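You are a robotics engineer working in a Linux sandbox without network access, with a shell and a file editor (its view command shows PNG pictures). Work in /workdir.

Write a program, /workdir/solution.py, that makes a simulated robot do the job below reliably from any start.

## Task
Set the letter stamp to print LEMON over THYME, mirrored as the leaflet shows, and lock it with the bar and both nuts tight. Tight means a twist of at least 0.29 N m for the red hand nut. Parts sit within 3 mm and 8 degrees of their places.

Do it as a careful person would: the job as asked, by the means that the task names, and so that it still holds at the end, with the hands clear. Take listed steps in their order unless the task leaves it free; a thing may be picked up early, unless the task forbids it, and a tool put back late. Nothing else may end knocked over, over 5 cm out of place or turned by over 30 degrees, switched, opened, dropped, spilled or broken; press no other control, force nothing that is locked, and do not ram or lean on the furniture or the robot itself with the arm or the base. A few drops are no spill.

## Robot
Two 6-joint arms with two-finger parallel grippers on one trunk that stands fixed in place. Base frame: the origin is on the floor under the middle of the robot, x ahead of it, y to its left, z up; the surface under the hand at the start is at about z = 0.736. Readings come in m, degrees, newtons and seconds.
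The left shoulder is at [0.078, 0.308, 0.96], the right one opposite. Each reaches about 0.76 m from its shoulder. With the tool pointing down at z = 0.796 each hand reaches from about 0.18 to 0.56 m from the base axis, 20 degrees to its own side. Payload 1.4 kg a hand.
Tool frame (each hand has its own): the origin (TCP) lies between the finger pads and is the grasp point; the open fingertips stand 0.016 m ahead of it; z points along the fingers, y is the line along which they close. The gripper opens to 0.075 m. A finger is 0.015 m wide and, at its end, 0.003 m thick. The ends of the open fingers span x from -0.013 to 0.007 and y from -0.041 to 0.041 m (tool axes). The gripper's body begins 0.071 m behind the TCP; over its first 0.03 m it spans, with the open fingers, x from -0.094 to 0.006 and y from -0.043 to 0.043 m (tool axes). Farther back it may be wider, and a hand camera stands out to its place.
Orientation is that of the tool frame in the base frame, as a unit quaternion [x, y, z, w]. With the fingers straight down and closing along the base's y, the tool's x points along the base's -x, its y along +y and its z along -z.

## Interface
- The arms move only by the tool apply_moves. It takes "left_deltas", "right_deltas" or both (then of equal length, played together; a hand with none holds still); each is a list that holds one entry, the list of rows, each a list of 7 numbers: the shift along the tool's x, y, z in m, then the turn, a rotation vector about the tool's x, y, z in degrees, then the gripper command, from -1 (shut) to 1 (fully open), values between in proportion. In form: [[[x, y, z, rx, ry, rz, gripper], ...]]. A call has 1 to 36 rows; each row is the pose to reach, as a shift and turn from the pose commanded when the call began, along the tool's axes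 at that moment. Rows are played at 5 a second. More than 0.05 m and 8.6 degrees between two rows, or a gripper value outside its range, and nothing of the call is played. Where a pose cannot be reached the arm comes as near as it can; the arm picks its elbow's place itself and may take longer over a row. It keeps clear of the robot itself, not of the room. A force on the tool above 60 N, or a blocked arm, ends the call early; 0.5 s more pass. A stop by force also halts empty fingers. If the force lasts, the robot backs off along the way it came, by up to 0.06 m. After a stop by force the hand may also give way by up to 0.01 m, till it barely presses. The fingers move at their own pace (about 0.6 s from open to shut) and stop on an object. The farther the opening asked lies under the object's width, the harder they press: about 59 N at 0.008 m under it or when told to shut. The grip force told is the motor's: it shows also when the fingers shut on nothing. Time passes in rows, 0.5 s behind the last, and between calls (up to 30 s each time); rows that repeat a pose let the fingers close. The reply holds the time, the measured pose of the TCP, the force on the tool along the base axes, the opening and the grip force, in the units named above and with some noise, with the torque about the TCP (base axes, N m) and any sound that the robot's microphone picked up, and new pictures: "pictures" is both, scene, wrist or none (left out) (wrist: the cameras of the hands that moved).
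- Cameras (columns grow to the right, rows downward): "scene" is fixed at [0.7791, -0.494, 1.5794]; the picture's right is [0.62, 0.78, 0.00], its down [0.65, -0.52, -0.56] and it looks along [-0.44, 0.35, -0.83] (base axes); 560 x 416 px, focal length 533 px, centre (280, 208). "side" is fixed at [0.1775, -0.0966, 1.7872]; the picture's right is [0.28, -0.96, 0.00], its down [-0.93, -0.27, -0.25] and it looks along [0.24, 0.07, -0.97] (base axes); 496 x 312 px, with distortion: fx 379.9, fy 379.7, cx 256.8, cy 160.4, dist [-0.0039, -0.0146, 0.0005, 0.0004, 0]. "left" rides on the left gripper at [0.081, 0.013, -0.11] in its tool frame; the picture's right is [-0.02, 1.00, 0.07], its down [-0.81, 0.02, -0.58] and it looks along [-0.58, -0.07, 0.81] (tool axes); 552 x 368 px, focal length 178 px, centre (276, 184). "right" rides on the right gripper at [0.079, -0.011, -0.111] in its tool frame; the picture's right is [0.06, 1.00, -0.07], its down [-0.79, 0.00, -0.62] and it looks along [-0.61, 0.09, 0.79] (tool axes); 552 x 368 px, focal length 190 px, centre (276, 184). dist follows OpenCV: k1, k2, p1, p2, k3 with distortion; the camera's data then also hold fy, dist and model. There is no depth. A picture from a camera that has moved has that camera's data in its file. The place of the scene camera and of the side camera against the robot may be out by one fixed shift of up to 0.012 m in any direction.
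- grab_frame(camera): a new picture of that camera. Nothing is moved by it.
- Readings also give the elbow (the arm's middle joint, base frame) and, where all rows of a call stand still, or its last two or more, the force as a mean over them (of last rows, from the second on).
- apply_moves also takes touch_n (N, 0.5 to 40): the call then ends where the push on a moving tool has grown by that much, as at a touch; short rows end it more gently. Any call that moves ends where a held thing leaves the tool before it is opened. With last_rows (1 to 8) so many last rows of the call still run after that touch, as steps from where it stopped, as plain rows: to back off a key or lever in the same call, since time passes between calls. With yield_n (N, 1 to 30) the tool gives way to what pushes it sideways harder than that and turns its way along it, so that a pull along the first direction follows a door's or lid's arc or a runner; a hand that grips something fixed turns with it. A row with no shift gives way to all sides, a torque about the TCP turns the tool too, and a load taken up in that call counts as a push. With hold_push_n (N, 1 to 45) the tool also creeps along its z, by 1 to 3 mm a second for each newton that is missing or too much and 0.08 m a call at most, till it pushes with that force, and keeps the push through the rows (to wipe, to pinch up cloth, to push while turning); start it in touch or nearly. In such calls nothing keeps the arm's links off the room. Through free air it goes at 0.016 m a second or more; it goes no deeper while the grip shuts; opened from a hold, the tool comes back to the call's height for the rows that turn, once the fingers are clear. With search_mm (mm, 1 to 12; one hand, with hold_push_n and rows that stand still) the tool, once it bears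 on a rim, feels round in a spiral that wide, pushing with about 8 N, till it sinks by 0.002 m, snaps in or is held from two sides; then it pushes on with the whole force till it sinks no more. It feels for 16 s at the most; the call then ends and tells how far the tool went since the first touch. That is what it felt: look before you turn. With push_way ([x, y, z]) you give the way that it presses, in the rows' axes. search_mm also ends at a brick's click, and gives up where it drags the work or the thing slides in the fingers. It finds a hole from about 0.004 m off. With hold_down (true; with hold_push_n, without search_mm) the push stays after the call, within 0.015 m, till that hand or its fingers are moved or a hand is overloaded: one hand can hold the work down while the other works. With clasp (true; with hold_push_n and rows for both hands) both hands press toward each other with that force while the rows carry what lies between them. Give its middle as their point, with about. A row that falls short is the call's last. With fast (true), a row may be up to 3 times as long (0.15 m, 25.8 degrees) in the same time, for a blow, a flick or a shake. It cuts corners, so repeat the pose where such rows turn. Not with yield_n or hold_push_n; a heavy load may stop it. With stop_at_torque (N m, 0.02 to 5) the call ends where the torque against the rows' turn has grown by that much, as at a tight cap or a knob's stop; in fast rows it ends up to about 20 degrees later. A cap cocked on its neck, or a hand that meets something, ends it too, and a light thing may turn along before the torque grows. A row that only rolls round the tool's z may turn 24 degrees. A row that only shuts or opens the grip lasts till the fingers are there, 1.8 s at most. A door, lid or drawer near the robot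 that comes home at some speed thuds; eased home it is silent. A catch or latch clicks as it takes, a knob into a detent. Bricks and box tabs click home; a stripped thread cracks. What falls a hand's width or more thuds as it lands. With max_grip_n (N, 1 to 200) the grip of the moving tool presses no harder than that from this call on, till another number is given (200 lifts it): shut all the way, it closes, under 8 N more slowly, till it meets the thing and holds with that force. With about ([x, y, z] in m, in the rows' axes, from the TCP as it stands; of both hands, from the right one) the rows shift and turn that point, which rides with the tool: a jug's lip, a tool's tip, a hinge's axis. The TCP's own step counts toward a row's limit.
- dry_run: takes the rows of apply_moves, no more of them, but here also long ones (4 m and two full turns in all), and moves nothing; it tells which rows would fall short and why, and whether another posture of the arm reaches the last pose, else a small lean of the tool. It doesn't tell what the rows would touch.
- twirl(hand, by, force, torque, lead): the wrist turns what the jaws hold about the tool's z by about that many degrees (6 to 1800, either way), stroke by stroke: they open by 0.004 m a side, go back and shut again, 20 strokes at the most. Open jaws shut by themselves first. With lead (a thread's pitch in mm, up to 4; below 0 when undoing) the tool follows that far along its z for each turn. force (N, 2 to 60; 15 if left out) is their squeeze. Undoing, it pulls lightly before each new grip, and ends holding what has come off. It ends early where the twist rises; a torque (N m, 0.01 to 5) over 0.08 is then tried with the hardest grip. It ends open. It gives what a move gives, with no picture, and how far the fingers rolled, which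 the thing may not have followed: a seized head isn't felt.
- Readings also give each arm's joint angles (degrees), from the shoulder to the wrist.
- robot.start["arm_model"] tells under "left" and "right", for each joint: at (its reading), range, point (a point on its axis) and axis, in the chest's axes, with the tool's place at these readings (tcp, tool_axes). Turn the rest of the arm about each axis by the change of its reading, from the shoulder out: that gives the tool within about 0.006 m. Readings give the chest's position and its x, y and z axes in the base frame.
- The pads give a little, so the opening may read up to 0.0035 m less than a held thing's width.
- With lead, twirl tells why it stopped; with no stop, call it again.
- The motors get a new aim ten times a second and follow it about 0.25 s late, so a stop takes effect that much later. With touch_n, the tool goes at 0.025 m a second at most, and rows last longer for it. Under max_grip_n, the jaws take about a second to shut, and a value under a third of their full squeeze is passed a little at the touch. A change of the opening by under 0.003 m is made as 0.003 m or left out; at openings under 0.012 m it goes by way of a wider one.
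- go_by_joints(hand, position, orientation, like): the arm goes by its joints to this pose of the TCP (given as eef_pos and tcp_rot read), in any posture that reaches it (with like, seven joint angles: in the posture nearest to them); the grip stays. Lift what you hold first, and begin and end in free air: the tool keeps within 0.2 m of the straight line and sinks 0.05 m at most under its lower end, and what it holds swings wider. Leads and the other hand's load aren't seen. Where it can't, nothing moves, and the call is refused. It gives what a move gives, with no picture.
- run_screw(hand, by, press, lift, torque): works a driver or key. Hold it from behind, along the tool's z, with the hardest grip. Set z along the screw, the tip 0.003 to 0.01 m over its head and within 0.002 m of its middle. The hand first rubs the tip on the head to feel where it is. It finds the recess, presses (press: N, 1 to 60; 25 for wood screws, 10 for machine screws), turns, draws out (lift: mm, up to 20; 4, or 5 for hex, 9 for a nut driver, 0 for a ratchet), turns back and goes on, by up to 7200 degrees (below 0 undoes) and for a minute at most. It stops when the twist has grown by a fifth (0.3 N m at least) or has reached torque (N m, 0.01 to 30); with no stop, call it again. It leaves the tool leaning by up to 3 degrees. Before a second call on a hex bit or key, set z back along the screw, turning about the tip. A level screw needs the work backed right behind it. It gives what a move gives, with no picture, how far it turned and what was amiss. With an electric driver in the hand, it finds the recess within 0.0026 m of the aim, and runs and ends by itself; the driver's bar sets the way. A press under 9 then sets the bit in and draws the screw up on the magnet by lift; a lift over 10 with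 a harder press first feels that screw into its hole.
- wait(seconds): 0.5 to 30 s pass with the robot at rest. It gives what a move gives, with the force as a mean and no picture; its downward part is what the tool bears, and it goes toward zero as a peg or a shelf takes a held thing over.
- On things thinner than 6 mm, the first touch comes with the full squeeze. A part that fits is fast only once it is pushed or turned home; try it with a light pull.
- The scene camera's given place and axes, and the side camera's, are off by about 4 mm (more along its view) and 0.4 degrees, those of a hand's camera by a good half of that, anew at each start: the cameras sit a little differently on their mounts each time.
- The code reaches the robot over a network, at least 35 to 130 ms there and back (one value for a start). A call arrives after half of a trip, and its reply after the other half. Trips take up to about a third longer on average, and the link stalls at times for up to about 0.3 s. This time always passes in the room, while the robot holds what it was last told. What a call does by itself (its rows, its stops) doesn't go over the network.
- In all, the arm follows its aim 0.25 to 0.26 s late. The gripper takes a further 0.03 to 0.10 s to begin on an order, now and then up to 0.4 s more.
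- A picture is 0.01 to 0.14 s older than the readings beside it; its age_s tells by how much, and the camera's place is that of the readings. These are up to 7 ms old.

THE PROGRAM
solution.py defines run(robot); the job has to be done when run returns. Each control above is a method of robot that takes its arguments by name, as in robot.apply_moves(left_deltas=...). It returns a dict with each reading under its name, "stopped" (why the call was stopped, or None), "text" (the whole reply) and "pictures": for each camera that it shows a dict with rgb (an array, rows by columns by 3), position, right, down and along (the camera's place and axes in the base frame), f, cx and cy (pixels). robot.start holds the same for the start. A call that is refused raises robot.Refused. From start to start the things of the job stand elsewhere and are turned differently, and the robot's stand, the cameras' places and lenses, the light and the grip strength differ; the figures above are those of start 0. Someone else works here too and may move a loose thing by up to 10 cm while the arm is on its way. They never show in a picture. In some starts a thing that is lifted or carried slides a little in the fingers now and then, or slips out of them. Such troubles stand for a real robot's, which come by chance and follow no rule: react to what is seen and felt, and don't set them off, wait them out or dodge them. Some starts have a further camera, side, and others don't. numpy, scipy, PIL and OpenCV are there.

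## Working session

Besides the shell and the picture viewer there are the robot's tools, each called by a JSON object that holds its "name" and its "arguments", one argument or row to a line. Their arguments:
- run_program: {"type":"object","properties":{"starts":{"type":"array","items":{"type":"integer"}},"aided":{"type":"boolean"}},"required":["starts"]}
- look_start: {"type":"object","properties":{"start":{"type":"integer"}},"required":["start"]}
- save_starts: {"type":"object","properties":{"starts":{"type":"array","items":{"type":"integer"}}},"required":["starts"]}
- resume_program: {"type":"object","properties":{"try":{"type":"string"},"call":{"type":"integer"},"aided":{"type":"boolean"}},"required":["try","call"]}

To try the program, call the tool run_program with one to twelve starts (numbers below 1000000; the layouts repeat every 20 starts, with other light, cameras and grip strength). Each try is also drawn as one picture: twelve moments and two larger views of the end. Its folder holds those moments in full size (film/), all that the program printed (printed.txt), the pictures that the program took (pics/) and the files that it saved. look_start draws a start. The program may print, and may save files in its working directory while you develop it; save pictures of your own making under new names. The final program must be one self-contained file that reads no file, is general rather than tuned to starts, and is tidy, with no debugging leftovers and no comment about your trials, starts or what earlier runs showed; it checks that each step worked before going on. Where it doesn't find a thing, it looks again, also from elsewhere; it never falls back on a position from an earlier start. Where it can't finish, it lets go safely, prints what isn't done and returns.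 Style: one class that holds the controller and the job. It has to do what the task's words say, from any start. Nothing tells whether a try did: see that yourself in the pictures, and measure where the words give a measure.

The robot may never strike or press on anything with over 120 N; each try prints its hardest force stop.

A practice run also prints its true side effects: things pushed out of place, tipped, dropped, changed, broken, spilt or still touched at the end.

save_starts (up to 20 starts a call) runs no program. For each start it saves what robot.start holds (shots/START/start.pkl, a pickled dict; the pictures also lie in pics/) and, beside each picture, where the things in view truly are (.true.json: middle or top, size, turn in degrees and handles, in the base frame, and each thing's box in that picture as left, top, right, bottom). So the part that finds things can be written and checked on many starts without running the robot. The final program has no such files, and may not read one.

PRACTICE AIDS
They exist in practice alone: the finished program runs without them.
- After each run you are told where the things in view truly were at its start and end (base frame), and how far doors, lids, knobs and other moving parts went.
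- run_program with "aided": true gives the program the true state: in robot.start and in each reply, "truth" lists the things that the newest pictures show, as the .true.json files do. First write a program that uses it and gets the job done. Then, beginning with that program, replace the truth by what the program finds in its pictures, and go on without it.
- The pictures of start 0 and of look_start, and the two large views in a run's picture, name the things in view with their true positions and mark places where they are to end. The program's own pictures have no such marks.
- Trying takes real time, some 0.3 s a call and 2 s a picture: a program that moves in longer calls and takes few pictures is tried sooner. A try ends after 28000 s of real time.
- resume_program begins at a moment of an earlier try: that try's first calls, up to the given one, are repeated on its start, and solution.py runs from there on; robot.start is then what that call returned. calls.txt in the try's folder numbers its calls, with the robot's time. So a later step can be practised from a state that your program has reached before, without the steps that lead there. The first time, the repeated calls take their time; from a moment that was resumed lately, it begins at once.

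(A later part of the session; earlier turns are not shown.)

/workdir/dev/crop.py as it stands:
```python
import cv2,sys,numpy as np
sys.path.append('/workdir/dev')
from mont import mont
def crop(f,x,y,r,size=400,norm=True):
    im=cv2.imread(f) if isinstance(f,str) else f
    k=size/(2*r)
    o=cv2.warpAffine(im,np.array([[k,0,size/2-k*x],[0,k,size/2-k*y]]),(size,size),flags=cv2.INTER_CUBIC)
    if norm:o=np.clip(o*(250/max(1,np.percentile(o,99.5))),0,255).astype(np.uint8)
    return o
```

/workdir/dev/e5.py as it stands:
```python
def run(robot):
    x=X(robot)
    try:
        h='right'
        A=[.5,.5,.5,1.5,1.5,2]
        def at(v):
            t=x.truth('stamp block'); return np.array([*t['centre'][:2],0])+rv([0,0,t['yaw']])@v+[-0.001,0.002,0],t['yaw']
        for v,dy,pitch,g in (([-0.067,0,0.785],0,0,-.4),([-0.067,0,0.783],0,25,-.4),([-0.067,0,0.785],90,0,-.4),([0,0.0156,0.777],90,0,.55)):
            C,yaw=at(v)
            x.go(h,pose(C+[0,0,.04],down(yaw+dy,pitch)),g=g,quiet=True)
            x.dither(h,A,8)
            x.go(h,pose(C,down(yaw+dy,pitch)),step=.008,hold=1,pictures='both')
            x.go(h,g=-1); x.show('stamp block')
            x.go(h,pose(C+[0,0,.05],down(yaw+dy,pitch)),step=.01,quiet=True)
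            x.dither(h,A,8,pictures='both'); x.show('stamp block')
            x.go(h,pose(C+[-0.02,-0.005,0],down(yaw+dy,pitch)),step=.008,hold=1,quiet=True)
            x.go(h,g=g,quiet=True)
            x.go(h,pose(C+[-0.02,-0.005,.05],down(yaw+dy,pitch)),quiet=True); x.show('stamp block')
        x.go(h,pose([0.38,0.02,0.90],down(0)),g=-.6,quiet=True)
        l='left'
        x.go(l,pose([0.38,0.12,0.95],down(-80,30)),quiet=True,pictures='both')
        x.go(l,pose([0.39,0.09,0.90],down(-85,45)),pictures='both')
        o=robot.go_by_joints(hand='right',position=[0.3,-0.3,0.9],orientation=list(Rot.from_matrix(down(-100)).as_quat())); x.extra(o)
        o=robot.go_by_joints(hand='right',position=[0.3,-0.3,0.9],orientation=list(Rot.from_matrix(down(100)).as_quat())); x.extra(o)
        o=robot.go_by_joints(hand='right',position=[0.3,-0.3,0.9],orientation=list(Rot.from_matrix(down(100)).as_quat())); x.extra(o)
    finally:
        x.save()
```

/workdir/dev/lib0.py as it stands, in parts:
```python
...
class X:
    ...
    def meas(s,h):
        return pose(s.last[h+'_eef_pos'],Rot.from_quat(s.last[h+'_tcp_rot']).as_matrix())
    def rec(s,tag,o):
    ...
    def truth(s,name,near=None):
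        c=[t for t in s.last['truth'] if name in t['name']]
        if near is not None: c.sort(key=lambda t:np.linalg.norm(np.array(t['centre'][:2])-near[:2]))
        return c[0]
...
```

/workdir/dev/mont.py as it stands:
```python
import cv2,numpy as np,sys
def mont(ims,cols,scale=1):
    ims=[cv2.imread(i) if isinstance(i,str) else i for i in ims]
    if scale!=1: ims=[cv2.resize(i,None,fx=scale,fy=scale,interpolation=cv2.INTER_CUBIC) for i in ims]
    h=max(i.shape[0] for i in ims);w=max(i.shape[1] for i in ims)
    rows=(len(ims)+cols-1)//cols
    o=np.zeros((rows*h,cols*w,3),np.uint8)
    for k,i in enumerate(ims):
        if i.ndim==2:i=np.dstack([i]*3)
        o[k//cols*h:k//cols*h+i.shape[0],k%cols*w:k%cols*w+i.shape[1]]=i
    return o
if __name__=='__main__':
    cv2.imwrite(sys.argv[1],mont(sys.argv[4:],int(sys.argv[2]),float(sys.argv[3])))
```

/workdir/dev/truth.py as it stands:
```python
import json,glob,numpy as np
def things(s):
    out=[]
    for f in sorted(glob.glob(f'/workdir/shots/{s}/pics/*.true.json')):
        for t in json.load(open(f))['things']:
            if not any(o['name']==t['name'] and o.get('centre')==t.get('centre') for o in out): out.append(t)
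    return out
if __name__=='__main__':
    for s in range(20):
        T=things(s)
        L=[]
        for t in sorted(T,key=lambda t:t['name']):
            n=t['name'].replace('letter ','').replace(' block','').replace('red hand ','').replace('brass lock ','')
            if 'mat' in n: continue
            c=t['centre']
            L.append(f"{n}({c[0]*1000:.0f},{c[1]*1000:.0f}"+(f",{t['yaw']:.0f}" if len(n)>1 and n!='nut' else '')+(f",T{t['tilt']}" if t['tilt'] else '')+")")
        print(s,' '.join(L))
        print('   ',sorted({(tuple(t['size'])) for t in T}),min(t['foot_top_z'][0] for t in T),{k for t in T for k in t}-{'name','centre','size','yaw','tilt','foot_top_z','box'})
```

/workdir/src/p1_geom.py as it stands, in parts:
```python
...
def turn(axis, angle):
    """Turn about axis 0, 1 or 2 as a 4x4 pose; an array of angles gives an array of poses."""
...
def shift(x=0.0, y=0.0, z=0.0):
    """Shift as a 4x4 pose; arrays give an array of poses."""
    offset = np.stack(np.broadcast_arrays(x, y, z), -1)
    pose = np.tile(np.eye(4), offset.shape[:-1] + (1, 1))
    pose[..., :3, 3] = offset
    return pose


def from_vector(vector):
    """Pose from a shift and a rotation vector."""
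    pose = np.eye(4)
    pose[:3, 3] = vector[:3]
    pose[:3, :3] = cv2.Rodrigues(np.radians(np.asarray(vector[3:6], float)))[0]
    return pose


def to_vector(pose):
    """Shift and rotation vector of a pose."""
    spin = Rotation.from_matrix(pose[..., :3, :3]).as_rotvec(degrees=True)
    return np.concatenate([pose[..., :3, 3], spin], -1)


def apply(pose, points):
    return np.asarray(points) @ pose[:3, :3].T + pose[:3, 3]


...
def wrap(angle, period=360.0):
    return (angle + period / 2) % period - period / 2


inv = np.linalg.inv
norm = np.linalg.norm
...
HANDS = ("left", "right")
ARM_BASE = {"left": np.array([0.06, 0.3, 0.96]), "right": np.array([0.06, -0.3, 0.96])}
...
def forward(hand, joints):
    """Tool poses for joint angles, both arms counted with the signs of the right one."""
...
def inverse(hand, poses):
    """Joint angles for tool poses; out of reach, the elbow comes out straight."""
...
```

{"name": "run_program", "arguments": {
  "starts": [0,1,2,3,4,5,6,7,8,9],
  "aided": true
}}

```text
start 0: the program ran to its end; ended at 61 s after 40 calls; force stops 0; side effects: none; picture: runs/010_start0/film.png
truly, at the start (base frame, m): letter stamp block middle [0.448, -0.168, 0.759], turned 13.0 degrees; letter l block middle [0.328, -0.05, 0.752], turned 63.0 degrees; letter e block middle [0.446, 0.005, 0.752], turned -38.0 degrees; letter m block middle [0.471, -0.073, 0.752], turned 161.0 degrees; letter o block middle [0.52, -0.031, 0.752], turned 110.0 degrees; letter n block middle [0.423, 0.264, 0.756], turned 131.0 degrees; letter t block middle [0.41, -0.036, 0.752], turned -160.0 degrees; letter h block middle [0.328, 0.016, 0.752], turned -36.0 degrees; letter y block middle [0.556, 0.106, 0.752], turned -44.0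 degrees; letter m block middle [0.509, -0.432, 0.752], turned -114.0 degrees; letter e block middle [0.339, -0.328, 0.752], turned 88.0 degrees; brass lock bar middle [0.266, -0.101, 0.74], turned -86.0 degrees; red hand nut middle [0.418, 0.339, 0.742], turned 141.0 degrees; red hand nut middle [0.277, -0.267, 0.742], turned 25.0 degrees; short type mat middle [0.446, -0.315, 0.738], turned -90.0 degrees; letter r block middle [0.48, 0.185, 0.756], turned -88.0 degrees
truly, at the end (base frame, m): letter stamp block middle [0.448, -0.168, 0.759], turned 13.0 degrees; letter l block middle [0.328, -0.05, 0.752], turned 63.0 degrees; letter e block middle [0.446, 0.005, 0.752], turned -38.0 degrees; letter m block middle [0.471, -0.073, 0.752], turned 161.0 degrees; letter o block middle [0.52, -0.031, 0.752], turned 110.0 degrees; letter n block middle [0.423, 0.264, 0.756], turned 131.0 degrees; letter t block middle [0.41, -0.036, 0.752], turned -160.0 degrees; letter h block middle [0.328, 0.016, 0.752], turned -36.0 degrees; letter y block middle [0.556, 0.106, 0.752], turned -44.0 degrees; letter m block middle [0.509, -0.432, 0.752], turned -114.0 degrees; letter e block middle [0.339, -0.328, 0.752], turned 88.0 degrees; brass lock bar middle [0.266, -0.101, 0.74], turned -86.0 degrees; red hand nut middle [0.418, 0.339, 0.742], turned 141.0 degrees; red hand nut middle [0.277, -0.267, 0.742], turned 25.0 degrees; short type mat middle [0.446, -0.315, 0.738], turned -90.0 degrees; letter r block middle [0.48, 0.185, 0.756], turned -88.0 degrees

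start 1: the program ran to its end; ended at 59 s after 40 calls; force stops 0; side effects: none; picture: runs/010_start1/film.png
truly, at the start (base frame, m): letter stamp block middle [0.513, -0.127, 0.756], turned -83.0 degrees; letter l block middle [0.358, 0.071, 0.748], turned -57.0 degrees; letter e block middle [0.573, -0.059, 0.748], turned 173.0 degrees; letter m block middle [0.655, -0.066, 0.748], turned -19.0 degrees; letter o block middle [0.446, 0.213, 0.752], turned 115.0 degrees; letter n block middle [0.646, -0.179, 0.748], turned -73.0 degrees; letter t block middle [0.655, 0.145, 0.748], turned 25.0 degrees; letter h block middle [0.606, -0.218, 0.748], turned 144.0 degrees; letter y block middle [0.436, -0.382, 0.748], turned 170.0 degrees; letter m block middle [0.374, 0.145, 0.748], turned -4.0 degrees; letter e block middle [0.571, -0.48, 0.748], turned 22.0 degrees; brass lock bar middle [0.391, -0.112, 0.736], turned -71.0 degrees; red hand nut middle [0.389, 0.011, 0.739], turned -8.0 degrees; red hand nut middle [0.382, -0.229, 0.739], turned 73.0 degrees; letter a block middle [0.495, 0.108, 0.752], turned -85.0 degrees; long type mat middle [0.524, 0.139, 0.734], turned -79.0 degrees
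truly, at the end (base frame, m): letter stamp block middle [0.513, -0.127, 0.756], turned -83.0 degrees; letter l block middle [0.358, 0.071, 0.748], turned -57.0 degrees; letter e block middle [0.573, -0.059, 0.748], turned 173.0 degrees; letter m block middle [0.655, -0.066, 0.748], turned -19.0 degrees; letter o block middle [0.446, 0.213, 0.752], turned 115.0 degrees; letter n block middle [0.646, -0.179, 0.748], turned -73.0 degrees; letter t block middle [0.655, 0.145, 0.748], turned 25.0 degrees; letter h block middle [0.606, -0.218, 0.748], turned 144.0 degrees; letter y block middle [0.436, -0.382, 0.748], turned 170.0 degrees; letter m block middle [0.374, 0.145, 0.748], turned -4.0 degrees; letter e block middle [0.571, -0.48, 0.748], turned 22.0 degrees; brass lock bar middle [0.391, -0.112, 0.736], turned -71.0 degrees; red hand nut middle [0.389, 0.011, 0.739], turned -8.0 degrees; red hand nut middle [0.382, -0.229, 0.739], turned 73.0 degrees; short type mat middle [0.574, -0.342, 0.734], turned -87.0 degrees; letter r block middle [0.554, 0.171, 0.752], turned -78.0 degrees

start 2: the program ran to its end; ended at 61 s after 39 calls; force stops 0; side effects: none; picture: runs/010_start2/film.png
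truly, at the start (base frame, m): letter stamp block middle [0.585, 0.149, 0.764], turned -6.0 degrees; letter l block middle [0.513, 0.426, 0.76], turned -175.0 degrees; letter e block middle [0.356, 0.027, 0.756], turned -157.0 degrees; letter m block middle [0.431, 0.156, 0.756], turned -175.0 degrees; letter o block middle [0.676, 0.04, 0.756], turned 33.0 degrees; letter n block middle [0.424, 0.32, 0.756], turned 90.0 degrees; letter t block middle [0.431, -0.17, 0.756], turned -169.0 degrees; letter h block middle [0.473, 0.504, 0.756], turned 138.0 degrees; letter y block middle [0.628, 0.431, 0.76], turned 80.0 degrees; letter m block middle [0.59, -0.004, 0.756], turned -26.0 degrees; letter e block middle [0.391, 0.123, 0.756], turned 8.0 degrees; brass lock bar middle [0.436, 0.014, 0.744], turned -92.0 degrees; red hand nut middle [0.446, 0.199, 0.746], turned 159.0 degrees; red hand nut middle [0.508, -0.299, 0.746], turned -107.0 degrees; letter a block middle [0.531, 0.314, 0.76], turned -97.0 degrees; short type mat middle [0.553, -0.137, 0.742], turned -92.0 degrees
truly, at the end (base frame, m): letter stamp block middle [0.585, 0.149, 0.764], turned -6.0 degrees; letter l block middle [0.513, 0.426, 0.76], turned -175.0 degrees; letter e block middle [0.356, 0.027, 0.756], turned -157.0 degrees; letter m block middle [0.431, 0.156, 0.756], turned -175.0 degrees; letter o block middle [0.676, 0.04, 0.756], turned 33.0 degrees; letter n block middle [0.424, 0.32, 0.756], turned 90.0 degrees; letter t block middle [0.431, -0.17, 0.756], turned -169.0 degrees; letter h block middle [0.473, 0.504, 0.756], turned 138.0 degrees; letter y block middle [0.628, 0.431, 0.76], turned 80.0 degrees; letter m block middle [0.59, -0.004, 0.756], turned -26.0 degrees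; letter e block middle [0.391, 0.123, 0.756], turned 8.0 degrees; brass lock bar middle [0.436, 0.014, 0.744], turned -92.0 degrees; red hand nut middle [0.446, 0.199, 0.746], turned 159.0 degrees; red hand nut middle [0.508, -0.299, 0.746], turned -107.0 degrees; letter a block middle [0.531, 0.314, 0.76], turned -97.0 degrees; long type mat middle [0.567, 0.338, 0.742], turned -92.0 degrees

start 3: the program ran to its end; ended at 63 s after 40 calls; force stops 0; side effects: none; picture: runs/010_start3/film.png
truly, at the start (base frame, m): letter stamp block middle [0.527, -0.191, 0.756], turned -171.0 degrees; letter l block middle [0.352, 0.088, 0.748], turned 137.0 degrees; letter e block middle [0.413, -0.288, 0.748], turned -35.0 degrees; letter m block middle [0.358, -0.432, 0.748], turned 26.0 degrees; letter o block middle [0.415, 0.087, 0.75], turned 91.0 degrees; letter n block middle [0.509, -0.02, 0.748], turned 70.0 degrees; letter t block middle [0.364, 0.178, 0.748], turned -14.0 degrees; letter h block middle [0.654, -0.128, 0.748], turned 113.0 degrees; letter y block middle [0.421, -0.078, 0.748], turned 179.0 degrees; letter m block middle [0.699, -0.344, 0.748], turned 153.0 degrees; letter e block middle [0.526, -0.062, 0.748], turned 39.0 degrees; brass lock bar middle [0.369, -0.078, 0.736], turned -85.0 degrees; red hand nut middle [0.696, 0.133, 0.738], turned 168.0 degrees; red hand nut middle [0.316, -0.054, 0.738], turned 106.0 degrees; letter a block middle [0.468, 0.101, 0.752], turned -91.0 degrees; short type mat middle [0.536, -0.345, 0.734], turned -86.0 degrees
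truly, at the end (base frame, m): letter stamp block middle [0.527, -0.191, 0.756], turned -171.0 degrees; letter l block middle [0.352, 0.088, 0.748], turned 137.0 degrees; letter e block middle [0.413, -0.288, 0.748], turned -35.0 degrees; letter m block middle [0.358, -0.432, 0.748], turned 26.0 degrees; letter o block middle [0.415, 0.087, 0.75], turned 91.0 degrees; letter n block middle [0.509, -0.02, 0.748], turned 70.0 degrees; letter t block middle [0.364, 0.178, 0.748], turned -14.0 degrees; letter h block middle [0.654, -0.128, 0.748], turned 113.0 degrees; letter y block middle [0.421, -0.078, 0.748], turned 179.0 degrees; letter m block middle [0.699, -0.344, 0.748], turned 153.0 degrees; letter e block middle [0.526, -0.062, 0.748], turned 39.0 degrees; brass lock bar middle [0.369, -0.078, 0.736], turned -85.0 degrees; red hand nut middle [0.696, 0.133, 0.738], turned 168.0 degrees; red hand nut middle [0.316, -0.054, 0.738], turned 106.0 degrees; short type mat middle [0.536, -0.345, 0.734], turned -86.0 degrees; letter r block middle [0.534, 0.156, 0.752], turned -84.0 degrees

start 4: the program ran to its end; ended at 62 s after 40 calls; force stops 0; side effects: none; picture: runs/010_start4/film.png
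truly, at the start (base frame, m): letter stamp block middle [0.502, -0.185, 0.758], turned -52.0 degrees; letter l block middle [0.584, 0.297, 0.749], turned 169.0 degrees; letter e block middle [0.508, -0.37, 0.753], turned -148.0 degrees; letter m block middle [0.311, -0.067, 0.749], turned -145.0 degrees; letter o block middle [0.649, -0.201, 0.749], turned -63.0 degrees; letter n block middle [0.309, -0.44, 0.749], turned 66.0 degrees; letter t block middle [0.382, 0.084, 0.749], turned -86.0 degrees; letter h block middle [0.351, -0.21, 0.749], turned -66.0 degrees; letter y block middle [0.608, -0.436, 0.749], turned -25.0 degrees; letter m block middle [0.634, -0.117, 0.749], turned 180.0 degrees; letter e block middle [0.701, 0.162, 0.749], turned -118.0 degrees; brass lock bar middle [0.384, -0.105, 0.736], turned -92.0 degrees; red hand nut middle [0.4, 0.161, 0.739], turned 102.0 degrees; red hand nut middle [0.352, -0.269, 0.739], turned 124.0 degrees; letter a block middle [0.495, 0.082, 0.753], turned -98.0 degrees; long type mat middle [0.531, 0.106, 0.734], turned -92.0 degrees
truly, at the end (base frame, m): letter stamp block middle [0.502, -0.185, 0.758], turned -52.0 degrees; letter l block middle [0.584, 0.297, 0.749], turned 169.0 degrees; letter e block middle [0.508, -0.37, 0.753], turned -148.0 degrees; letter m block middle [0.311, -0.067, 0.749], turned -145.0 degrees; letter o block middle [0.649, -0.201, 0.749], turned -63.0 degrees; letter n block middle [0.309, -0.44, 0.749], turned 66.0 degrees; letter t block middle [0.382, 0.084, 0.749], turned -86.0 degrees; letter h block middle [0.351, -0.21, 0.749], turned -66.0 degrees; letter y block middle [0.608, -0.436, 0.749], turned -25.0 degrees; letter m block middle [0.634, -0.117, 0.749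], turned 180.0 degrees; letter e block middle [0.701, 0.162, 0.749], turned -118.0 degrees; brass lock bar middle [0.384, -0.105, 0.736], turned -92.0 degrees; red hand nut middle [0.4, 0.161, 0.739], turned 102.0 degrees; red hand nut middle [0.352, -0.269, 0.739], turned 124.0 degrees; short type mat middle [0.491, -0.417, 0.734], turned -83.0 degrees; letter a block middle [0.495, 0.082, 0.753], turned -98.0 degrees

start 5: the program ran to its end; ended at 62 s after 39 calls; force stops 0; side effects: none; picture: runs/010_start5/film.png
truly, at the start (base frame, m): letter stamp block middle [0.414, -0.191, 0.764], turned 89.0 degrees; letter l block middle [0.527, -0.134, 0.756], turned -162.0 degrees; letter e block middle [0.201, -0.368, 0.756], turned -143.0 degrees; letter m block middle [0.506, -0.101, 0.756], turned -60.0 degrees; letter o block middle [0.255, 0.115, 0.756], turned -141.0 degrees; letter n block middle [0.26, -0.388, 0.756], turned 112.0 degrees; letter t block middle [0.551, -0.231, 0.756], turned 54.0 degrees; letter h block middle [0.486, -0.522, 0.756], turned 80.0 degrees; letter y block middle [0.432, -0.073, 0.756], turned -111.0 degrees; letter m block middle [0.346, -0.098, 0.756], turned 30.0 degrees; letter e block middle [0.541, 0.044, 0.756], turned -102.0 degrees; brass lock bar middle [0.243, -0.255, 0.744], turned -94.0 degrees; red hand nut middle [0.535, 0.195, 0.746], turned -109.0 degrees; red hand nut middle [0.316, -0.208, 0.746], turned 46.0 degrees; letter a block middle [0.377, 0.044, 0.76], turned -95.0 degrees; long type mat middle [0.412, 0.069, 0.742], turned -90.0 degrees
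truly, at the end (base frame, m): letter stamp block middle [0.414, -0.191, 0.764], turned 89.0 degrees; letter l block middle [0.527, -0.134, 0.756], turned -162.0 degrees; letter e block middle [0.201, -0.368, 0.756], turned -143.0 degrees; letter m block middle [0.506, -0.101, 0.756], turned -60.0 degrees; letter o block middle [0.255, 0.115, 0.756], turned -141.0 degrees; letter n block middle [0.26, -0.388, 0.756], turned 112.0 degrees; letter t block middle [0.551, -0.231, 0.756], turned 54.0 degrees; letter h block middle [0.486, -0.522, 0.756], turned 80.0 degrees; letter y block middle [0.432, -0.073, 0.756], turned -111.0 degrees; letter m block middle [0.346, -0.098, 0.756], turned 30.0 degrees; letter e block middle [0.541, 0.044, 0.756], turned -102.0 degrees; brass lock bar middle [0.243, -0.255, 0.744], turned -94.0 degrees; red hand nut middle [0.535, 0.195, 0.746], turned -109.0 degrees; red hand nut middle [0.316, -0.208, 0.746], turned 46.0 degrees; short type mat middle [0.412, -0.406, 0.742], turned -90.0 degrees; letter r block middle [0.447, 0.094, 0.76], turned -88.0 degrees

start 6: the program ran to its end; ended at 65 s after 40 calls; force stops 0; side effects: none; picture: runs/010_start6/film.png
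truly, at the start (base frame, m): letter stamp block middle [0.546, -0.028, 0.764], turned -172.0 degrees; letter l block middle [0.702, -0.281, 0.756], turned 93.0 degrees; letter e block middle [0.461, 0.337, 0.756], turned 179.0 degrees; letter m block middle [0.489, -0.119, 0.756], turned 120.0 degrees; letter o block middle [0.625, 0.183, 0.756], turned 4.0 degrees; letter n block middle [0.507, -0.477, 0.756], turned -146.0 degrees; letter t block middle [0.672, 0.09, 0.756], turned -4.0 degrees; letter h block middle [0.353, 0.039, 0.756], turned 23.0 degrees; letter y block middle [0.432, -0.195, 0.756], turned -65.0 degrees; letter m block middle [0.353, 0.106, 0.756], turned -10.0 degrees; letter e block middle [0.691, 0.229, 0.756], turned 29.0 degrees; brass lock bar middle [0.404, -0.059, 0.743], turned -89.0 degrees; red hand nut middle [0.385, -0.216, 0.745], turned -38.0 degrees; red hand nut middle [0.381, -0.336, 0.745], turned 74.0 degrees; letter a block middle [0.489, 0.142, 0.76], turned -90.0 degrees; long type mat middle [0.522, 0.17, 0.741], turned -85.0 degrees
truly, at the end (base frame, m): letter stamp block middle [0.546, -0.028, 0.764], turned -172.0 degrees; letter l block middle [0.702, -0.281, 0.756], turned 93.0 degrees; letter e block middle [0.461, 0.337, 0.756], turned 179.0 degrees; letter m block middle [0.489, -0.119, 0.756], turned 120.0 degrees; letter o block middle [0.625, 0.183, 0.756], turned 4.0 degrees; letter n block middle [0.507, -0.477, 0.756], turned -146.0 degrees; letter t block middle [0.672, 0.09, 0.756], turned -4.0 degrees; letter h block middle [0.353, 0.039, 0.756], turned 23.0 degrees; letter y block middle [0.432, -0.195, 0.756], turned -65.0 degrees; letter m block middle [0.353, 0.106, 0.756], turned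 -10.0 degrees; letter e block middle [0.691, 0.229, 0.756], turned 29.0 degrees; brass lock bar middle [0.404, -0.059, 0.743], turned -89.0 degrees; red hand nut middle [0.385, -0.216, 0.745], turned -38.0 degrees; red hand nut middle [0.381, -0.336, 0.745], turned 74.0 degrees; short type mat middle [0.566, -0.303, 0.741], turned -85.0 degrees; letter a block middle [0.489, 0.142, 0.76], turned -90.0 degrees

start 7: the program ran to its end; ended at 58 s after 39 calls; force stops 0; side effects: none; picture: runs/010_start7/film.png
truly, at the start (base frame, m): letter stamp block middle [0.522, -0.1, 0.755], turned -95.0 degrees; letter l block middle [0.562, 0.038, 0.747], turned 25.0 degrees; letter e block middle [0.415, -0.222, 0.751], turned 135.0 degrees; letter m block middle [0.416, -0.091, 0.747], turned -145.0 degrees; letter o block middle [0.402, 0.144, 0.747], turned -105.0 degrees; letter n block middle [0.425, 0.072, 0.747], turned 95.0 degrees; letter t block middle [0.593, 0.004, 0.747], turned -5.0 degrees; letter h block middle [0.424, -0.054, 0.747], turned 62.0 degrees; letter y block middle [0.32, -0.196, 0.747], turned -11.0 degrees; letter m block middle [0.349, 0.14, 0.747], turned -87.0 degrees; letter e block middle [0.514, -0.327, 0.751], turned -125.0 degrees; brass lock bar middle [0.373, -0.005, 0.734], turned -88.0 degrees; red hand nut middle [0.365, 0.312, 0.737], turned -125.0 degrees; red hand nut middle [0.577, -0.212, 0.737], turned -30.0 degrees; letter a block middle [0.503, 0.161, 0.751], turned -98.0 degrees; short type mat middle [0.415, -0.293, 0.732], turned -58.0 degrees
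truly, at the end (base frame, m): letter stamp block middle [0.522, -0.1, 0.755], turned -95.0 degrees; letter l block middle [0.562, 0.038, 0.747], turned 25.0 degrees; letter e block middle [0.415, -0.222, 0.751], turned 135.0 degrees; letter m block middle [0.416, -0.091, 0.747], turned -145.0 degrees; letter o block middle [0.402, 0.144, 0.747], turned -105.0 degrees; letter n block middle [0.425, 0.072, 0.747], turned 95.0 degrees; letter t block middle [0.593, 0.004, 0.747], turned -5.0 degrees; letter h block middle [0.424, -0.054, 0.747], turned 62.0 degrees; letter y block middle [0.32, -0.196, 0.747], turned -11.0 degrees; letter m block middle [0.349, 0.14, 0.747], turned -87.0 degrees; letter e block middle [0.514, -0.327, 0.751], turned -125.0 degrees; brass lock bar middle [0.373, -0.005, 0.734], turned -88.0 degrees; red hand nut middle [0.365, 0.312, 0.737], turned -125.0 degrees; red hand nut middle [0.577, -0.212, 0.737], turned -30.0 degrees; short type mat middle [0.415, -0.293, 0.732], turned -58.0 degrees; letter a block middle [0.503, 0.161, 0.751], turned -98.0 degrees

start 8: the program ran to its end; ended at 59 s after 39 calls; force stops 0; side effects: none; picture: runs/010_start8/film.png
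truly, at the start (base frame, m): letter stamp block middle [0.498, -0.089, 0.764], turned -81.0 degrees; letter l block middle [0.58, -0.216, 0.755], turned 131.0 degrees; letter e block middle [0.383, -0.356, 0.755], turned 160.0 degrees; letter m block middle [0.41, -0.019, 0.755], turned -153.0 degrees; letter o block middle [0.637, 0.232, 0.755], turned 2.0 degrees; letter n block middle [0.334, 0.033, 0.755], turned -86.0 degrees; letter t block middle [0.612, -0.182, 0.755], turned 26.0 degrees; letter h block middle [0.35, -0.24, 0.755], turned 47.0 degrees; letter y block middle [0.431, 0.246, 0.759], turned 107.0 degrees; letter m block middle [0.6, -0.073, 0.755], turned -138.0 degrees; letter e block middle [0.54, -0.424, 0.759], turned 54.0 degrees; brass lock bar middle [0.402, -0.136, 0.742], turned -101.0 degrees; red hand nut middle [0.326, -0.132, 0.745], turned -38.0 degrees; red hand nut middle [0.469, -0.229, 0.745], turned 126.0 degrees; letter a block middle [0.474, 0.122, 0.759], turned -92.0 degrees; long type mat middle [0.508, 0.149, 0.74], turned -87.0 degrees
truly, at the end (base frame, m): letter stamp block middle [0.498, -0.089, 0.764], turned -81.0 degrees; letter l block middle [0.58, -0.216, 0.755], turned 131.0 degrees; letter e block middle [0.383, -0.356, 0.755], turned 160.0 degrees; letter m block middle [0.41, -0.019, 0.755], turned -153.0 degrees; letter o block middle [0.637, 0.232, 0.755], turned 2.0 degrees; letter n block middle [0.334, 0.033, 0.755], turned -86.0 degrees; letter t block middle [0.612, -0.182, 0.755], turned 26.0 degrees; letter h block middle [0.35, -0.24, 0.755], turned 47.0 degrees; letter y block middle [0.431, 0.246, 0.759], turned 107.0 degrees; letter m block middle [0.6, -0.073, 0.755], turned -138.0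 degrees; letter e block middle [0.54, -0.424, 0.759], turned 54.0 degrees; brass lock bar middle [0.402, -0.136, 0.742], turned -101.0 degrees; red hand nut middle [0.326, -0.132, 0.745], turned -38.0 degrees; red hand nut middle [0.469, -0.229, 0.745], turned 126.0 degrees; short type mat middle [0.562, -0.355, 0.74], turned -95.0 degrees; letter a block middle [0.474, 0.122, 0.759], turned -92.0 degrees

start 9: the program ran to its end; ended at 61 s after 39 calls; force stops 0; side effects: none; picture: runs/010_start9/film.png
truly, at the start (base frame, m): letter stamp block middle [0.55, 0.04, 0.761], turned 175.0 degrees; letter l block middle [0.484, 0.15, 0.757], turned -157.0 degrees; letter e block middle [0.385, 0.284, 0.753], turned 111.0 degrees; letter m block middle [0.6, 0.332, 0.757], turned -157.0 degrees; letter o block middle [0.701, 0.312, 0.753], turned -37.0 degrees; letter n block middle [0.354, -0.188, 0.753], turned 44.0 degrees; letter t block middle [0.394, -0.329, 0.753], turned -67.0 degrees; letter h block middle [0.399, 0.084, 0.753], turned -8.0 degrees; letter y block middle [0.535, -0.155, 0.757], turned 106.0 degrees; letter m block middle [0.473, -0.192, 0.756], turned 67.0 degrees; letter e block middle [0.549, 0.388, 0.753], turned 111.0 degrees; brass lock bar middle [0.406, -0.073, 0.74], turned -88.0 degrees; red hand nut middle [0.561, -0.055, 0.742], turned -8.0 degrees; red hand nut middle [0.425, -0.269, 0.742], turned -96.0 degrees; short type mat middle [0.559, -0.216, 0.737], turned -82.0 degrees; letter a block middle [0.512, 0.208, 0.757], turned -90.0 degrees
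truly, at the end (base frame, m): letter stamp block middle [0.55, 0.04, 0.761], turned 175.0 degrees; letter l block middle [0.484, 0.15, 0.757], turned -157.0 degrees; letter e block middle [0.385, 0.284, 0.753], turned 111.0 degrees; letter m block middle [0.6, 0.332, 0.757], turned -157.0 degrees; letter o block middle [0.701, 0.312, 0.753], turned -37.0 degrees; letter n block middle [0.354, -0.188, 0.753], turned 44.0 degrees; letter t block middle [0.394, -0.329, 0.753], turned -67.0 degrees; letter h block middle [0.399, 0.084, 0.753], turned -8.0 degrees; letter y block middle [0.535, -0.155, 0.757], turned 106.0 degrees; letter m block middle [0.473, -0.192, 0.756], turned 67.0 degrees; letter e block middle [0.549, 0.388, 0.753], turned 111.0 degrees; brass lock bar middle [0.406, -0.073, 0.74], turned -88.0 degrees; red hand nut middle [0.561, -0.055, 0.742], turned -8.0 degrees; red hand nut middle [0.425, -0.269, 0.742], turned -96.0 degrees; letter a block middle [0.512, 0.208, 0.757], turned -90.0 degrees; long type mat middle [0.544, 0.236, 0.737], turned -84.0 degrees
```

```bash
cd /workdir; du -sh runs; df -h . | tail -1
```

```text
496M	runs
/dev/vda        252G  1.9G   80G   3% /
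```

```bash
cd /workdir
cat > dev/v0.py <<'E'
exec(open('/workdir/src/p1_geom.py').read())
import pickle,sys
sys.path.append('/workdir/dev')
from mont import mont
np.set_printoptions(precision=2,suppress=True,linewidth=200)
def campose(p):
    T=shift(*p['position']);u,_,v=np.linalg.svd(np.array([p['right'],p['down'],p['along']]).T);T[:3,:3]=u@v;return T
def meas(o,h):
    T=shift(*o[h+'_eef_pos']);T[:3,:3]=Rotation.from_quat(o[h+'_tcp_rot']).as_matrix();return T
def pix(p,c): return c[...,:2]/np.maximum(c[...,2:],1e-3)*p['f']+[p['cx']-.5,p['cy']-.5]
def samp(im,uv): 
    uv=uv.astype(np.float32); return cv2.remap(im,uv[...,0],uv[...,1],cv2.INTER_CUBIC,borderMode=cv2.BORDER_REPLICATE)
D0=np.array([16.5,14.4,24.6,16.8,85,36.4])
def edges(D):
    P=[];N=[]
    def rect(cx,cy,a,b,sg,na,nb):
        for s in(-1,1):
            for t in np.linspace(-.7,.7,nb): P.append([cx+s*a,cy+t*b,0]);N.append([s*sg,0,0])
            for t in np.linspace(-.6,.6,na) if sg>0 else np.linspace(-.95,.95,na): P.append([cx+t*a,cy+s*b,0]);N.append([0,s*sg,0])
    for i in range(-2,3):
        for j in(-1,1): rect(i*D[0],j*D[3],D[1]/2,D[2]/2,1,4,7)
    rect(0,0,D[4],D[5],-1,30,16)
    return np.array(P)/1000,np.array(N,float)
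def coarse(p,CT,s,R=30):
    g=cv2.cvtColor(p['rgb'],cv2.COLOR_RGB2GRAY).astype(np.float32)
    x,y=np.meshgrid(np.arange(-60,61.),np.arange(-35,36.))
    t=1-((abs(wrap(x,16.5))<7)&(abs(x)<41)&(abs(abs(y)-16.8)<12.3)).astype(np.float32);t=cv2.GaussianBlur(t,(0,0),1.2)
    x,y=np.meshgrid(np.arange(-60-R,61.+R),np.arange(-35-R,36.+R));G=np.dstack([x,y,0*x])/1000
    best=(-1,)
    for a in range(-9,10,3):
        for k in(.92,.96,1,1.04,1.08):
            T=CT@turn(2,a); r=cv2.matchTemplate(np.log(samp(g,pix(p,apply(T,G*s*k))).clip(0)+15),t,cv2.TM_CCOEFF_NORMED)
            _,m,_,l=cv2.minMaxLoc(r)
            if m>best[0]:
                T=T@shift((l[0]-R)*s*k/1000,(l[1]-R)*s*k/1000);T[:3,3]/=k;best=(m,T)
    return best
def measure(p,CT,P,N,R):
    g=cv2.cvtColor(p['rgb'],cv2.COLOR_RGB2GRAY).astype(np.float32)
    uv=pix(p,apply(CT,P));t=pix(p,apply(CT,P+np.cross(N,[0,0,1])*1e-4))-uv;t/=norm(t,axis=1)[:,None]
    n=t[:,::-1]*[1,-1];n*=np.sign(((pix(p,apply(CT,P+N*1e-4))-uv)*n).sum(1))[:,None]
    o=np.arange(-R-1.5,R+1.51,.25)
    pr=sum(samp(g,uv[:,None]+n[:,None]*o[:,None]+t[:,None]*k) for k in(-1,0,1))/3
    d=ndimage.gaussian_filter1d(pr,2,axis=1,order=1)[:,6:-6]*4;o=o[6:-6]
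    k=d.argmax(1);ok=(k>0)&(k<len(o)-1);k=k.clip(1,len(o)-2);i=np.arange(len(k))
    a,b,c=d[i,k-1],d[i,k],d[i,k+1]
    off=o[k]+.125*(a-c)/np.minimum(a-2*b+c,-1e-6)
    H,W=g.shape
    ok&=(b>.08*pr.max(1))&(b>4)&(uv>3).all(1)&(uv<[W-4,H-4]).all(1)
    return uv+n*off[:,None],n,ok
def fit(p,CT,s,D=D0):
    P,N=edges(D);P=P*s
    for R in(2.5,2,1.5,1.5):
        q,n,ok=measure(p,CT,P,N,R)
        if ok.sum()<30: return None
        f=lambda v:((pix(p,apply(CT@from_vector(v*[1e-3,1e-3,1e-3,1,1,1,1]),P[ok]))-q[ok])*n[ok]).sum(1)+v[6]
        r=least_squares(f,np.zeros(7),loss='cauchy',f_scale=.25)
        CT=CT@from_vector(r.x*[1e-3,1e-3,1e-3,1,1,1,1])
    return CT,q,n,ok,np.median(abs(r.fun)),r.x[6]
E
cat > dev/v1.py <<'E'
exec(open('/workdir/dev/v0.py').read())
out={}
for st in range(10):
    L=pickle.load(open(f'runs/010_start{st}/log.pkl','rb'))
    t=[t for t in L[0]['truth'] if 'stamp block' in t['name']][0];s=t['size'][0]/.18
    S=shift(*t['centre'][:2],t['foot_top_z'][0]+.032*s)@turn(2,t['yaw'])
    out[st]=dict(S=S,s=s,obs=[]); E={}
    for i,l in enumerate(L):
        for c,p in l['pictures'].items():
            if l['tag']=='start': continue
            CT=inv(campose(p))@S
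            if c in HANDS and norm(CT[:3,3])>.3: continue
            m,T=coarse(p,CT,s)
            if m<.7: continue
            r=fit(p,T,s)
            if r is None or r[3].sum()<150 or r[4]>.25: continue
            e=campose(p)@r[0]; ev=np.r_[(e[:3,3]-S[:3,3])*1000,to_vector(e@inv(S))[3:]]
            E.setdefault(c,[]).append([*ev,r[4],r[5]])
            out[st]['obs'].append(dict(c=c,i=i,CT=r[0],q=r[1],n=r[2],ok=r[3],p={k:v for k,v in p.items() if k!='rgb'},l={k:v for k,v in l.items() if k not in('pictures','truth')}))
    for c in HANDS:
        if c in E: print(st,c[0],len(E[c]),np.mean(E[c],0),np.std(E[c],0)[:6])
pickle.dump(out,open('dev/obs.pkl','wb'))
E
time python3 dev/v1.py
```

```text
0 l 6 [ -1.71 -13.22  12.95  -2.99  -0.99   1.27   0.12  -0.3 ] [1.95 0.67 1.79 0.4  0.21 0.25]
0 r 10 [ 2.48  3.73 -2.3  -0.02 -1.44  0.41  0.15 -0.54] [2.6  1.95 1.55 0.8  0.93 0.31]
1 l 7 [ 3.74 -9.7  10.87 -3.93 -0.14  3.18  0.14 -0.66] [4.21 1.96 1.96 0.53 0.4  0.35]
1 r 11 [ 1.82  6.22  0.93  1.92 -0.31  0.23  0.11 -0.35] [2.84 2.87 2.35 0.52 0.46 0.42]
2 l 8 [ 1.22 -5.74  5.14 -2.41 -1.98  3.56  0.12 -0.07] [4.34 4.77 1.62 0.71 0.62 0.29]
2 r 5 [-7.74 16.55 11.73  2.15 -1.05  5.11  0.16 -0.56] [4.51 3.27 1.56 0.62 0.61 0.27]
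3 l 2 [  1.96 -15.48  14.4   -1.29  -3.04   0.04   0.1   -0.02] [2.74 3.76 2.77 0.07 0.01 0.26]
3 r 10 [-1.84 -0.04  0.43 -1.47  0.79  2.13  0.11 -0.05] [3.65 2.36 2.29 0.55 0.59 0.28]
4 l 5 [-1.23  0.32 -0.21 -0.27  0.6  -0.8   0.12 -0.21] [3.63 2.46 1.38 0.39 0.25 0.18]
4 r 11 [-0.59  3.12  1.86  2.72 -1.31 -3.38  0.11  0.01] [4.68 2.73 2.67 0.64 0.51 0.46]
5 l 6 [-0.28 -6.61  6.12 -0.39 -0.69 -1.11  0.11 -0.49] [1.27 1.15 0.8  0.26 0.28 0.31]
5 r 12 [ 5.9   7.66 -0.39  0.42 -2.23  3.8   0.12 -0.18] [2.73 6.23 2.68 0.97 0.66 0.21]
6 l 6 [ 0.43 -9.6   2.47 -4.    0.49  0.8   0.1  -0.2 ] [3.08 1.53 3.68 0.41 0.5  0.25]
6 r 8 [ 3.41  5.14  6.76 -1.23 -2.77 -3.02  0.12 -0.25] [3.72 3.51 2.52 0.73 0.66 0.43]
7 l 6 [ 0.1   5.18 -4.66 -0.2   3.61 -1.21  0.11 -0.19] [2.81 2.1  1.7  0.97 0.37 0.67]
7 r 10 [-3.97  2.15  5.64  1.99 -0.33 -1.32  0.12 -0.25] [3.81 4.34 2.84 0.63 0.59 0.85]
8 l 6 [-2.05  5.25  1.65 -0.24  2.98  0.19  0.1  -0.22] [1.09 1.34 1.73 0.77 0.19 0.25]
8 r 9 [ 1.11 -1.22 -1.3  -1.1   0.48  0.12  0.11 -0.03] [2.34 2.34 2.11 0.5  0.46 0.16]
9 l 9 [ 2.16 -4.92 -0.14 -0.58 -0.   -0.33  0.13 -0.45] [2.63 2.15 1.34 0.43 0.42 0.26]
9 r 7 [ 1.57 12.23 10.27  2.52 -1.98  2.55  0.1   0.05] [1.53 2.85 1.88 0.22 0.4  0.19]
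real	0m22.579s
user	0m22.385s
sys	0m0.399s
```

```bash
cd /workdir && cat > dev/v2.py <<'E'
exec(open('/workdir/dev/v0.py').read())
out=pickle.load(open('dev/obs.pkl','rb'))
U=np.array([1e-3,1e-3,1e-3,1,1,1,1])
res=[]
for st,d in out.items():
  for cs in (('left',),('right',),('scene',)):
    O=[o for o in d['obs'] if o['c'] in cs and (norm(o['CT'][:3,3])<.22 or cs[0]=='scene')]
    if not O: continue
    def f(v):
        D=D0+np.r_[0,v[:5]];P,N=edges(D);P=P*d['s'];r=[]
        for k,o in enumerate(O):
            w=v[5+7*k:12+7*k];ok=o['ok']
            r.append(((pix(o['p'],apply(o['CT']@from_vector(w*U),P[ok]))-o['q'][ok])*o['n'][ok]).sum(1)+w[6]);r.append([w[6]*.3]*3000)
        return np.concatenate(r)
    r=least_squares(f,np.zeros(5+7*len(O)),loss='cauchy',f_scale=.25)
    if cs[0]!='scene': print(st,cs,len(O),D0[1:]+r.x[:5]); res.append(D0[1:]+r.x[:5])
    else: print('   scene dist ratio',norm((O[0]['CT']@from_vector(r.x[5:]*U))[:3,3])/norm(d['S'][:3,3]-O[0]['p']['position']))
print(np.median(res,0))
E
time python3 dev/v2.py
```

```text
0 ('left',) 5 [13.7  23.99 16.96 85.62 36.19]
0 ('right',) 5 [13.42 23.99 16.96 85.51 36.3 ]
   scene dist ratio 0.9815302928562418
1 ('left',) 5 [12.59 23.44 16.94 85.62 36.22]
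1 ('right',) 7 [13.86 24.21 16.99 85.87 36.25]
   scene dist ratio 0.9939921982903788
2 ('left',) 6 [14.36 24.71 16.98 85.75 36.11]
2 ('right',) 1 [13.32 24.19 16.87 85.63 36.28]
   scene dist ratio 0.9937065684431277
3 ('left',) 1 [14.54 24.53 16.99 85.68 36.09]
3 ('right',) 6 [14.47 24.84 16.97 85.78 36.11]
   scene dist ratio 0.935819859315277
4 ('left',) 1 [14.31 24.77 16.99 85.9  36.18]
4 ('right',) 6 [14.47 24.87 16.98 85.74 36.15]
5 ('left',) 5 [13.45 24.12 17.09 86.17 36.4 ]
5 ('right',) 7 [14.25 24.51 17.   85.89 36.23]
6 ('left',) 5 [14.07 24.39 16.97 85.69 36.07]
6 ('right',) 6 [13.97 24.41 16.99 85.69 36.18]
7 ('left',) 4 [14.06 24.41 17.03 85.94 36.15]
7 ('right',) 7 [14.11 24.39 17.01 85.94 36.18]
   scene dist ratio 0.9577065312119778
8 ('left',) 5 [14.01 24.43 17.01 85.78 36.11]
8 ('right',) 6 [14.46 24.76 17.02 85.75 36.16]
9 ('left',) 5 [13.71 24.18 16.99 85.91 36.27]
9 ('right',) 6 [14.58 24.87 17.02 85.69 36.09]
   scene dist ratio 1.000415374291627
[14.06 24.41 16.99 85.75 36.18]
real	0m33.004s
user	1m3.349s
sys	0m0.404s
```

```bash
cd /workdir && sed -i 's/^D0=.*/D0=np.array([16.5,14.6,25,17,86,36])/' dev/v0.py && python3 - <<'E'
s=open('dev/v0.py').read()
s=s.replace("""def measure(p,CT,P,N,R):
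    g=cv2.cvtColor(p['rgb'],cv2.COLOR_RGB2GRAY).astype(np.float32)""","""def measure(p,CT,P,N,R):
    g=255*(cv2.cvtColor(p['rgb'],cv2.COLOR_RGB2GRAY).astype(np.float32)/255)**2.2""").replace("(b>.08*pr.max(1))&(b>4)","(b>.13*pr.max(1))&(b>2)")
open('dev/v0.py','w').write(s)
E
export OMP_NUM_THREADS=1; python3 dev/v1.py | awk '{print}' | cut -c1-75 | head -8
cat > dev/v3.py <<'E'
exec(open('/workdir/dev/v0.py').read())
out=pickle.load(open('dev/obs.pkl','rb'))
U=np.array([1e-3,1e-3,1e-3,1,1,1])
def grav(h,q):
    def pot(q):
        T=forward(h,q); r=np.radians(q)
        e=.264*np.cos(r[1]); w=T[2,3]-.1663*T[2,2]-.044*T[2,0]
        return 1.2*e+1.0*(w+.074*np.cos(r[1]+r[2]+r[3]-np.pi))+.6*w+.8*(w+.07*T[2,2])
    return np.array([(pot(q+d*.1)-pot(q-d*.1))/np.radians(.2) for d in np.eye(6)])*9.8
for name,pri in (('off',[3,2,0,0,0,0]),('off+grav',[3,2,.3,0,0,0]),('off+gain',[3,2,0,.02,0,0]),('off+dir',[3,2,0,0,.5,0]),('off+base',[3,2,0,0,0,2]),('all',[3,2,.3,.02,.5,0])):
  tot=[];PP=[]
  for st,d in out.items():
    for h in HANDS:
      O=[o for o in d['obs'] if o['c']==h and norm(o['CT'][:3,3])<.25]
      if len(O)<7: continue
      Q=[inverse(h,meas(o['l'],h)) for o in O]; M=[inv(meas(o['l'],h))@campose(o['p']) for o in O]
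      G=[grav(h,q) for q in Q]; G=np.array(G)-np.mean(G,0); DR=[np.tanh((inverse(h,o['l']['cmd'])-q)/.3) for o,q in zip(O,Q)]
      def f(v,raw=False):
        r=[];B=shift(*ARM_BASE[h]);B=B@from_vector(v[34:40]*U*pri[5])@inv(B)
        for o,q,m,g,dr in zip(O,Q,M,G,DR):
            C=B@forward(h,q+v[:6]*pri[0]+g*v[12:18]*pri[2]*[1,1,1,3,3,3]+(q-np.mean(Q,0))*v[18:24]*pri[3]+dr*v[24:30]*pri[4])@m@from_vector(v[6:12]*U*[2,2,3,.2,.2,.2])
            A=inv(C)@d['S']@shift(*v[30:33]*.0004); e=np.r_[(A[:3,3]-o['CT'][:3,3]*(1+v[33]*.004))*1000,to_vector(inv(A)@o['CT'])[3:]]
            r.append(e)
        if raw: return np.array(r)
        return np.r_[(np.array(r)/[.6,.6,.6,.25,.25,.15]).ravel(),v]
      r=least_squares(f,np.zeros(40),max_nfev=6); e=f(r.x,1); tot.append([*e.std(0),r.cost]); PP.append(r.x)
      if name=='off': print(st,h[0],len(O),r.x[:6]*3,r.x[6:9]*[2,2,3],e.std(0))
  print(name,np.mean(tot,0), np.mean(PP,0)[12:30] if name=='all' else '',np.mean(PP,0)[32:34])
E
time python3 dev/v3.py
```

```text
0 l 6 [ -1.18 -13.75  12.02  -3.44  -1.17   1.29   0.1   -0.13] [2.2  0.96 
0 r 10 [ 2.54  3.75 -2.8   0.44 -1.58  0.46  0.17 -0.24] [1.99 1.69 1.39 0.
1 l 6 [  3.56 -11.11  10.28  -4.41  -0.55   3.32   0.16  -0.33] [4.11 1.53 
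1 r 11 [ 1.61  6.44  0.49  2.46 -0.39  0.25  0.1  -0.12] [2.83 2.79 2.52 0.
2 l 8 [ 1.33 -5.75  4.75 -2.47 -2.11  3.58  0.09 -0.04] [4.13 4.54 1.85 0.4
2 r 5 [-6.86 17.1  10.76  2.72 -1.19  5.32  0.18 -0.22] [3.77 3.14 1.06 0.2
3 l 2 [  2.47 -15.79  13.4   -1.37  -3.45   0.15   0.08  -0.01] [3.21 3.76 
3 r 10 [-1.35  0.01 -0.62 -1.19  0.62  2.2   0.1  -0.02] [3.8  2.2  1.77 0.
0 r 7 [-0.42  1.02 -0.78  1.18 -0.2  -0.05] [-0.86  4.36 -4.45] [0.63 1.32 0.78 0.19 0.31 0.26]
1 r 9 [ 0.53  0.88 -0.91  1.07  2.09  0.44] [-2.07 -0.04 -4.54] [0.88 1.35 0.82 0.22 0.32 0.31]
2 l 7 [-0.06  2.86 -5.22  5.01 -0.55  3.95] [1.52 1.25 3.35] [0.66 1.34 0.54 0.18 0.19 0.19]
3 r 8 [-0.53 -0.74  1.74 -1.78 -0.76  1.87] [-1.07  2.86 -1.16] [0.75 0.86 0.75 0.3  0.23 0.2 ]
4 r 9 [ 0.72  1.42 -1.52  2.01  2.34 -2.75] [0.73 2.72 0.78] [1.24 1.92 0.51 0.25 0.44 0.21]
5 r 10 [-0.92  1.14 -1.53  2.66 -0.41  2.91] [-1.74 -0.55 -4.35] [1.25 1.98 0.55 0.26 0.21 0.26]
6 r 7 [-1.75  3.15 -5.01  4.38 -3.32 -4.1 ] [-0.15 -0.81 -0.92] [0.95 0.94 1.03 0.22 0.22 0.25]
7 r 9 [ 0.65  0.35 -0.05  0.54  1.89 -0.85] [-2.6   2.59  4.71] [1.09 2.25 1.1  0.45 0.36 0.81]
8 r 8 [-0.38 -0.57  1.66 -1.67 -0.7  -0.08] [ 2.91  3.19 -4.49] [0.76 1.11 0.85 0.29 0.16 0.23]
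9 l 7 [ 0.11  1.15 -1.54  1.31 -0.29  0.01] [ 2.28  0.74 -5.83] [0.6  1.17 0.41 0.35 0.35 0.24]
off [ 0.88  1.42  0.73  0.27  0.28  0.3  89.88]  [-0.05  0.44]
off+grav [ 0.81  1.09  0.84  0.27  0.25  0.29 74.91]  [-0.22  0.7 ]
off+gain [ 0.65  1.    0.7   0.29  0.24  0.21 50.52]  [-0.05  0.29]
off+dir [ 0.7   0.69  0.62  0.27  0.25  0.15 43.64]  [-0.13  0.39]
off+base [ 0.64  0.99  0.61  0.25  0.25  0.3  61.93]  [0.03 0.13]
all [ 0.48  0.44  0.53  0.25  0.23  0.15 30.04] [-0.   -0.07  0.11 -0.27  0.    0.   -0.37  0.06  0.2  -0.04  0.02 -0.03 -0.19 -0.18 -0.08 -0.1  -0.45 -0.4 ] [-0.09  0.18]
real	0m27.656s
user	0m27.302s
sys	0m0.061s
```

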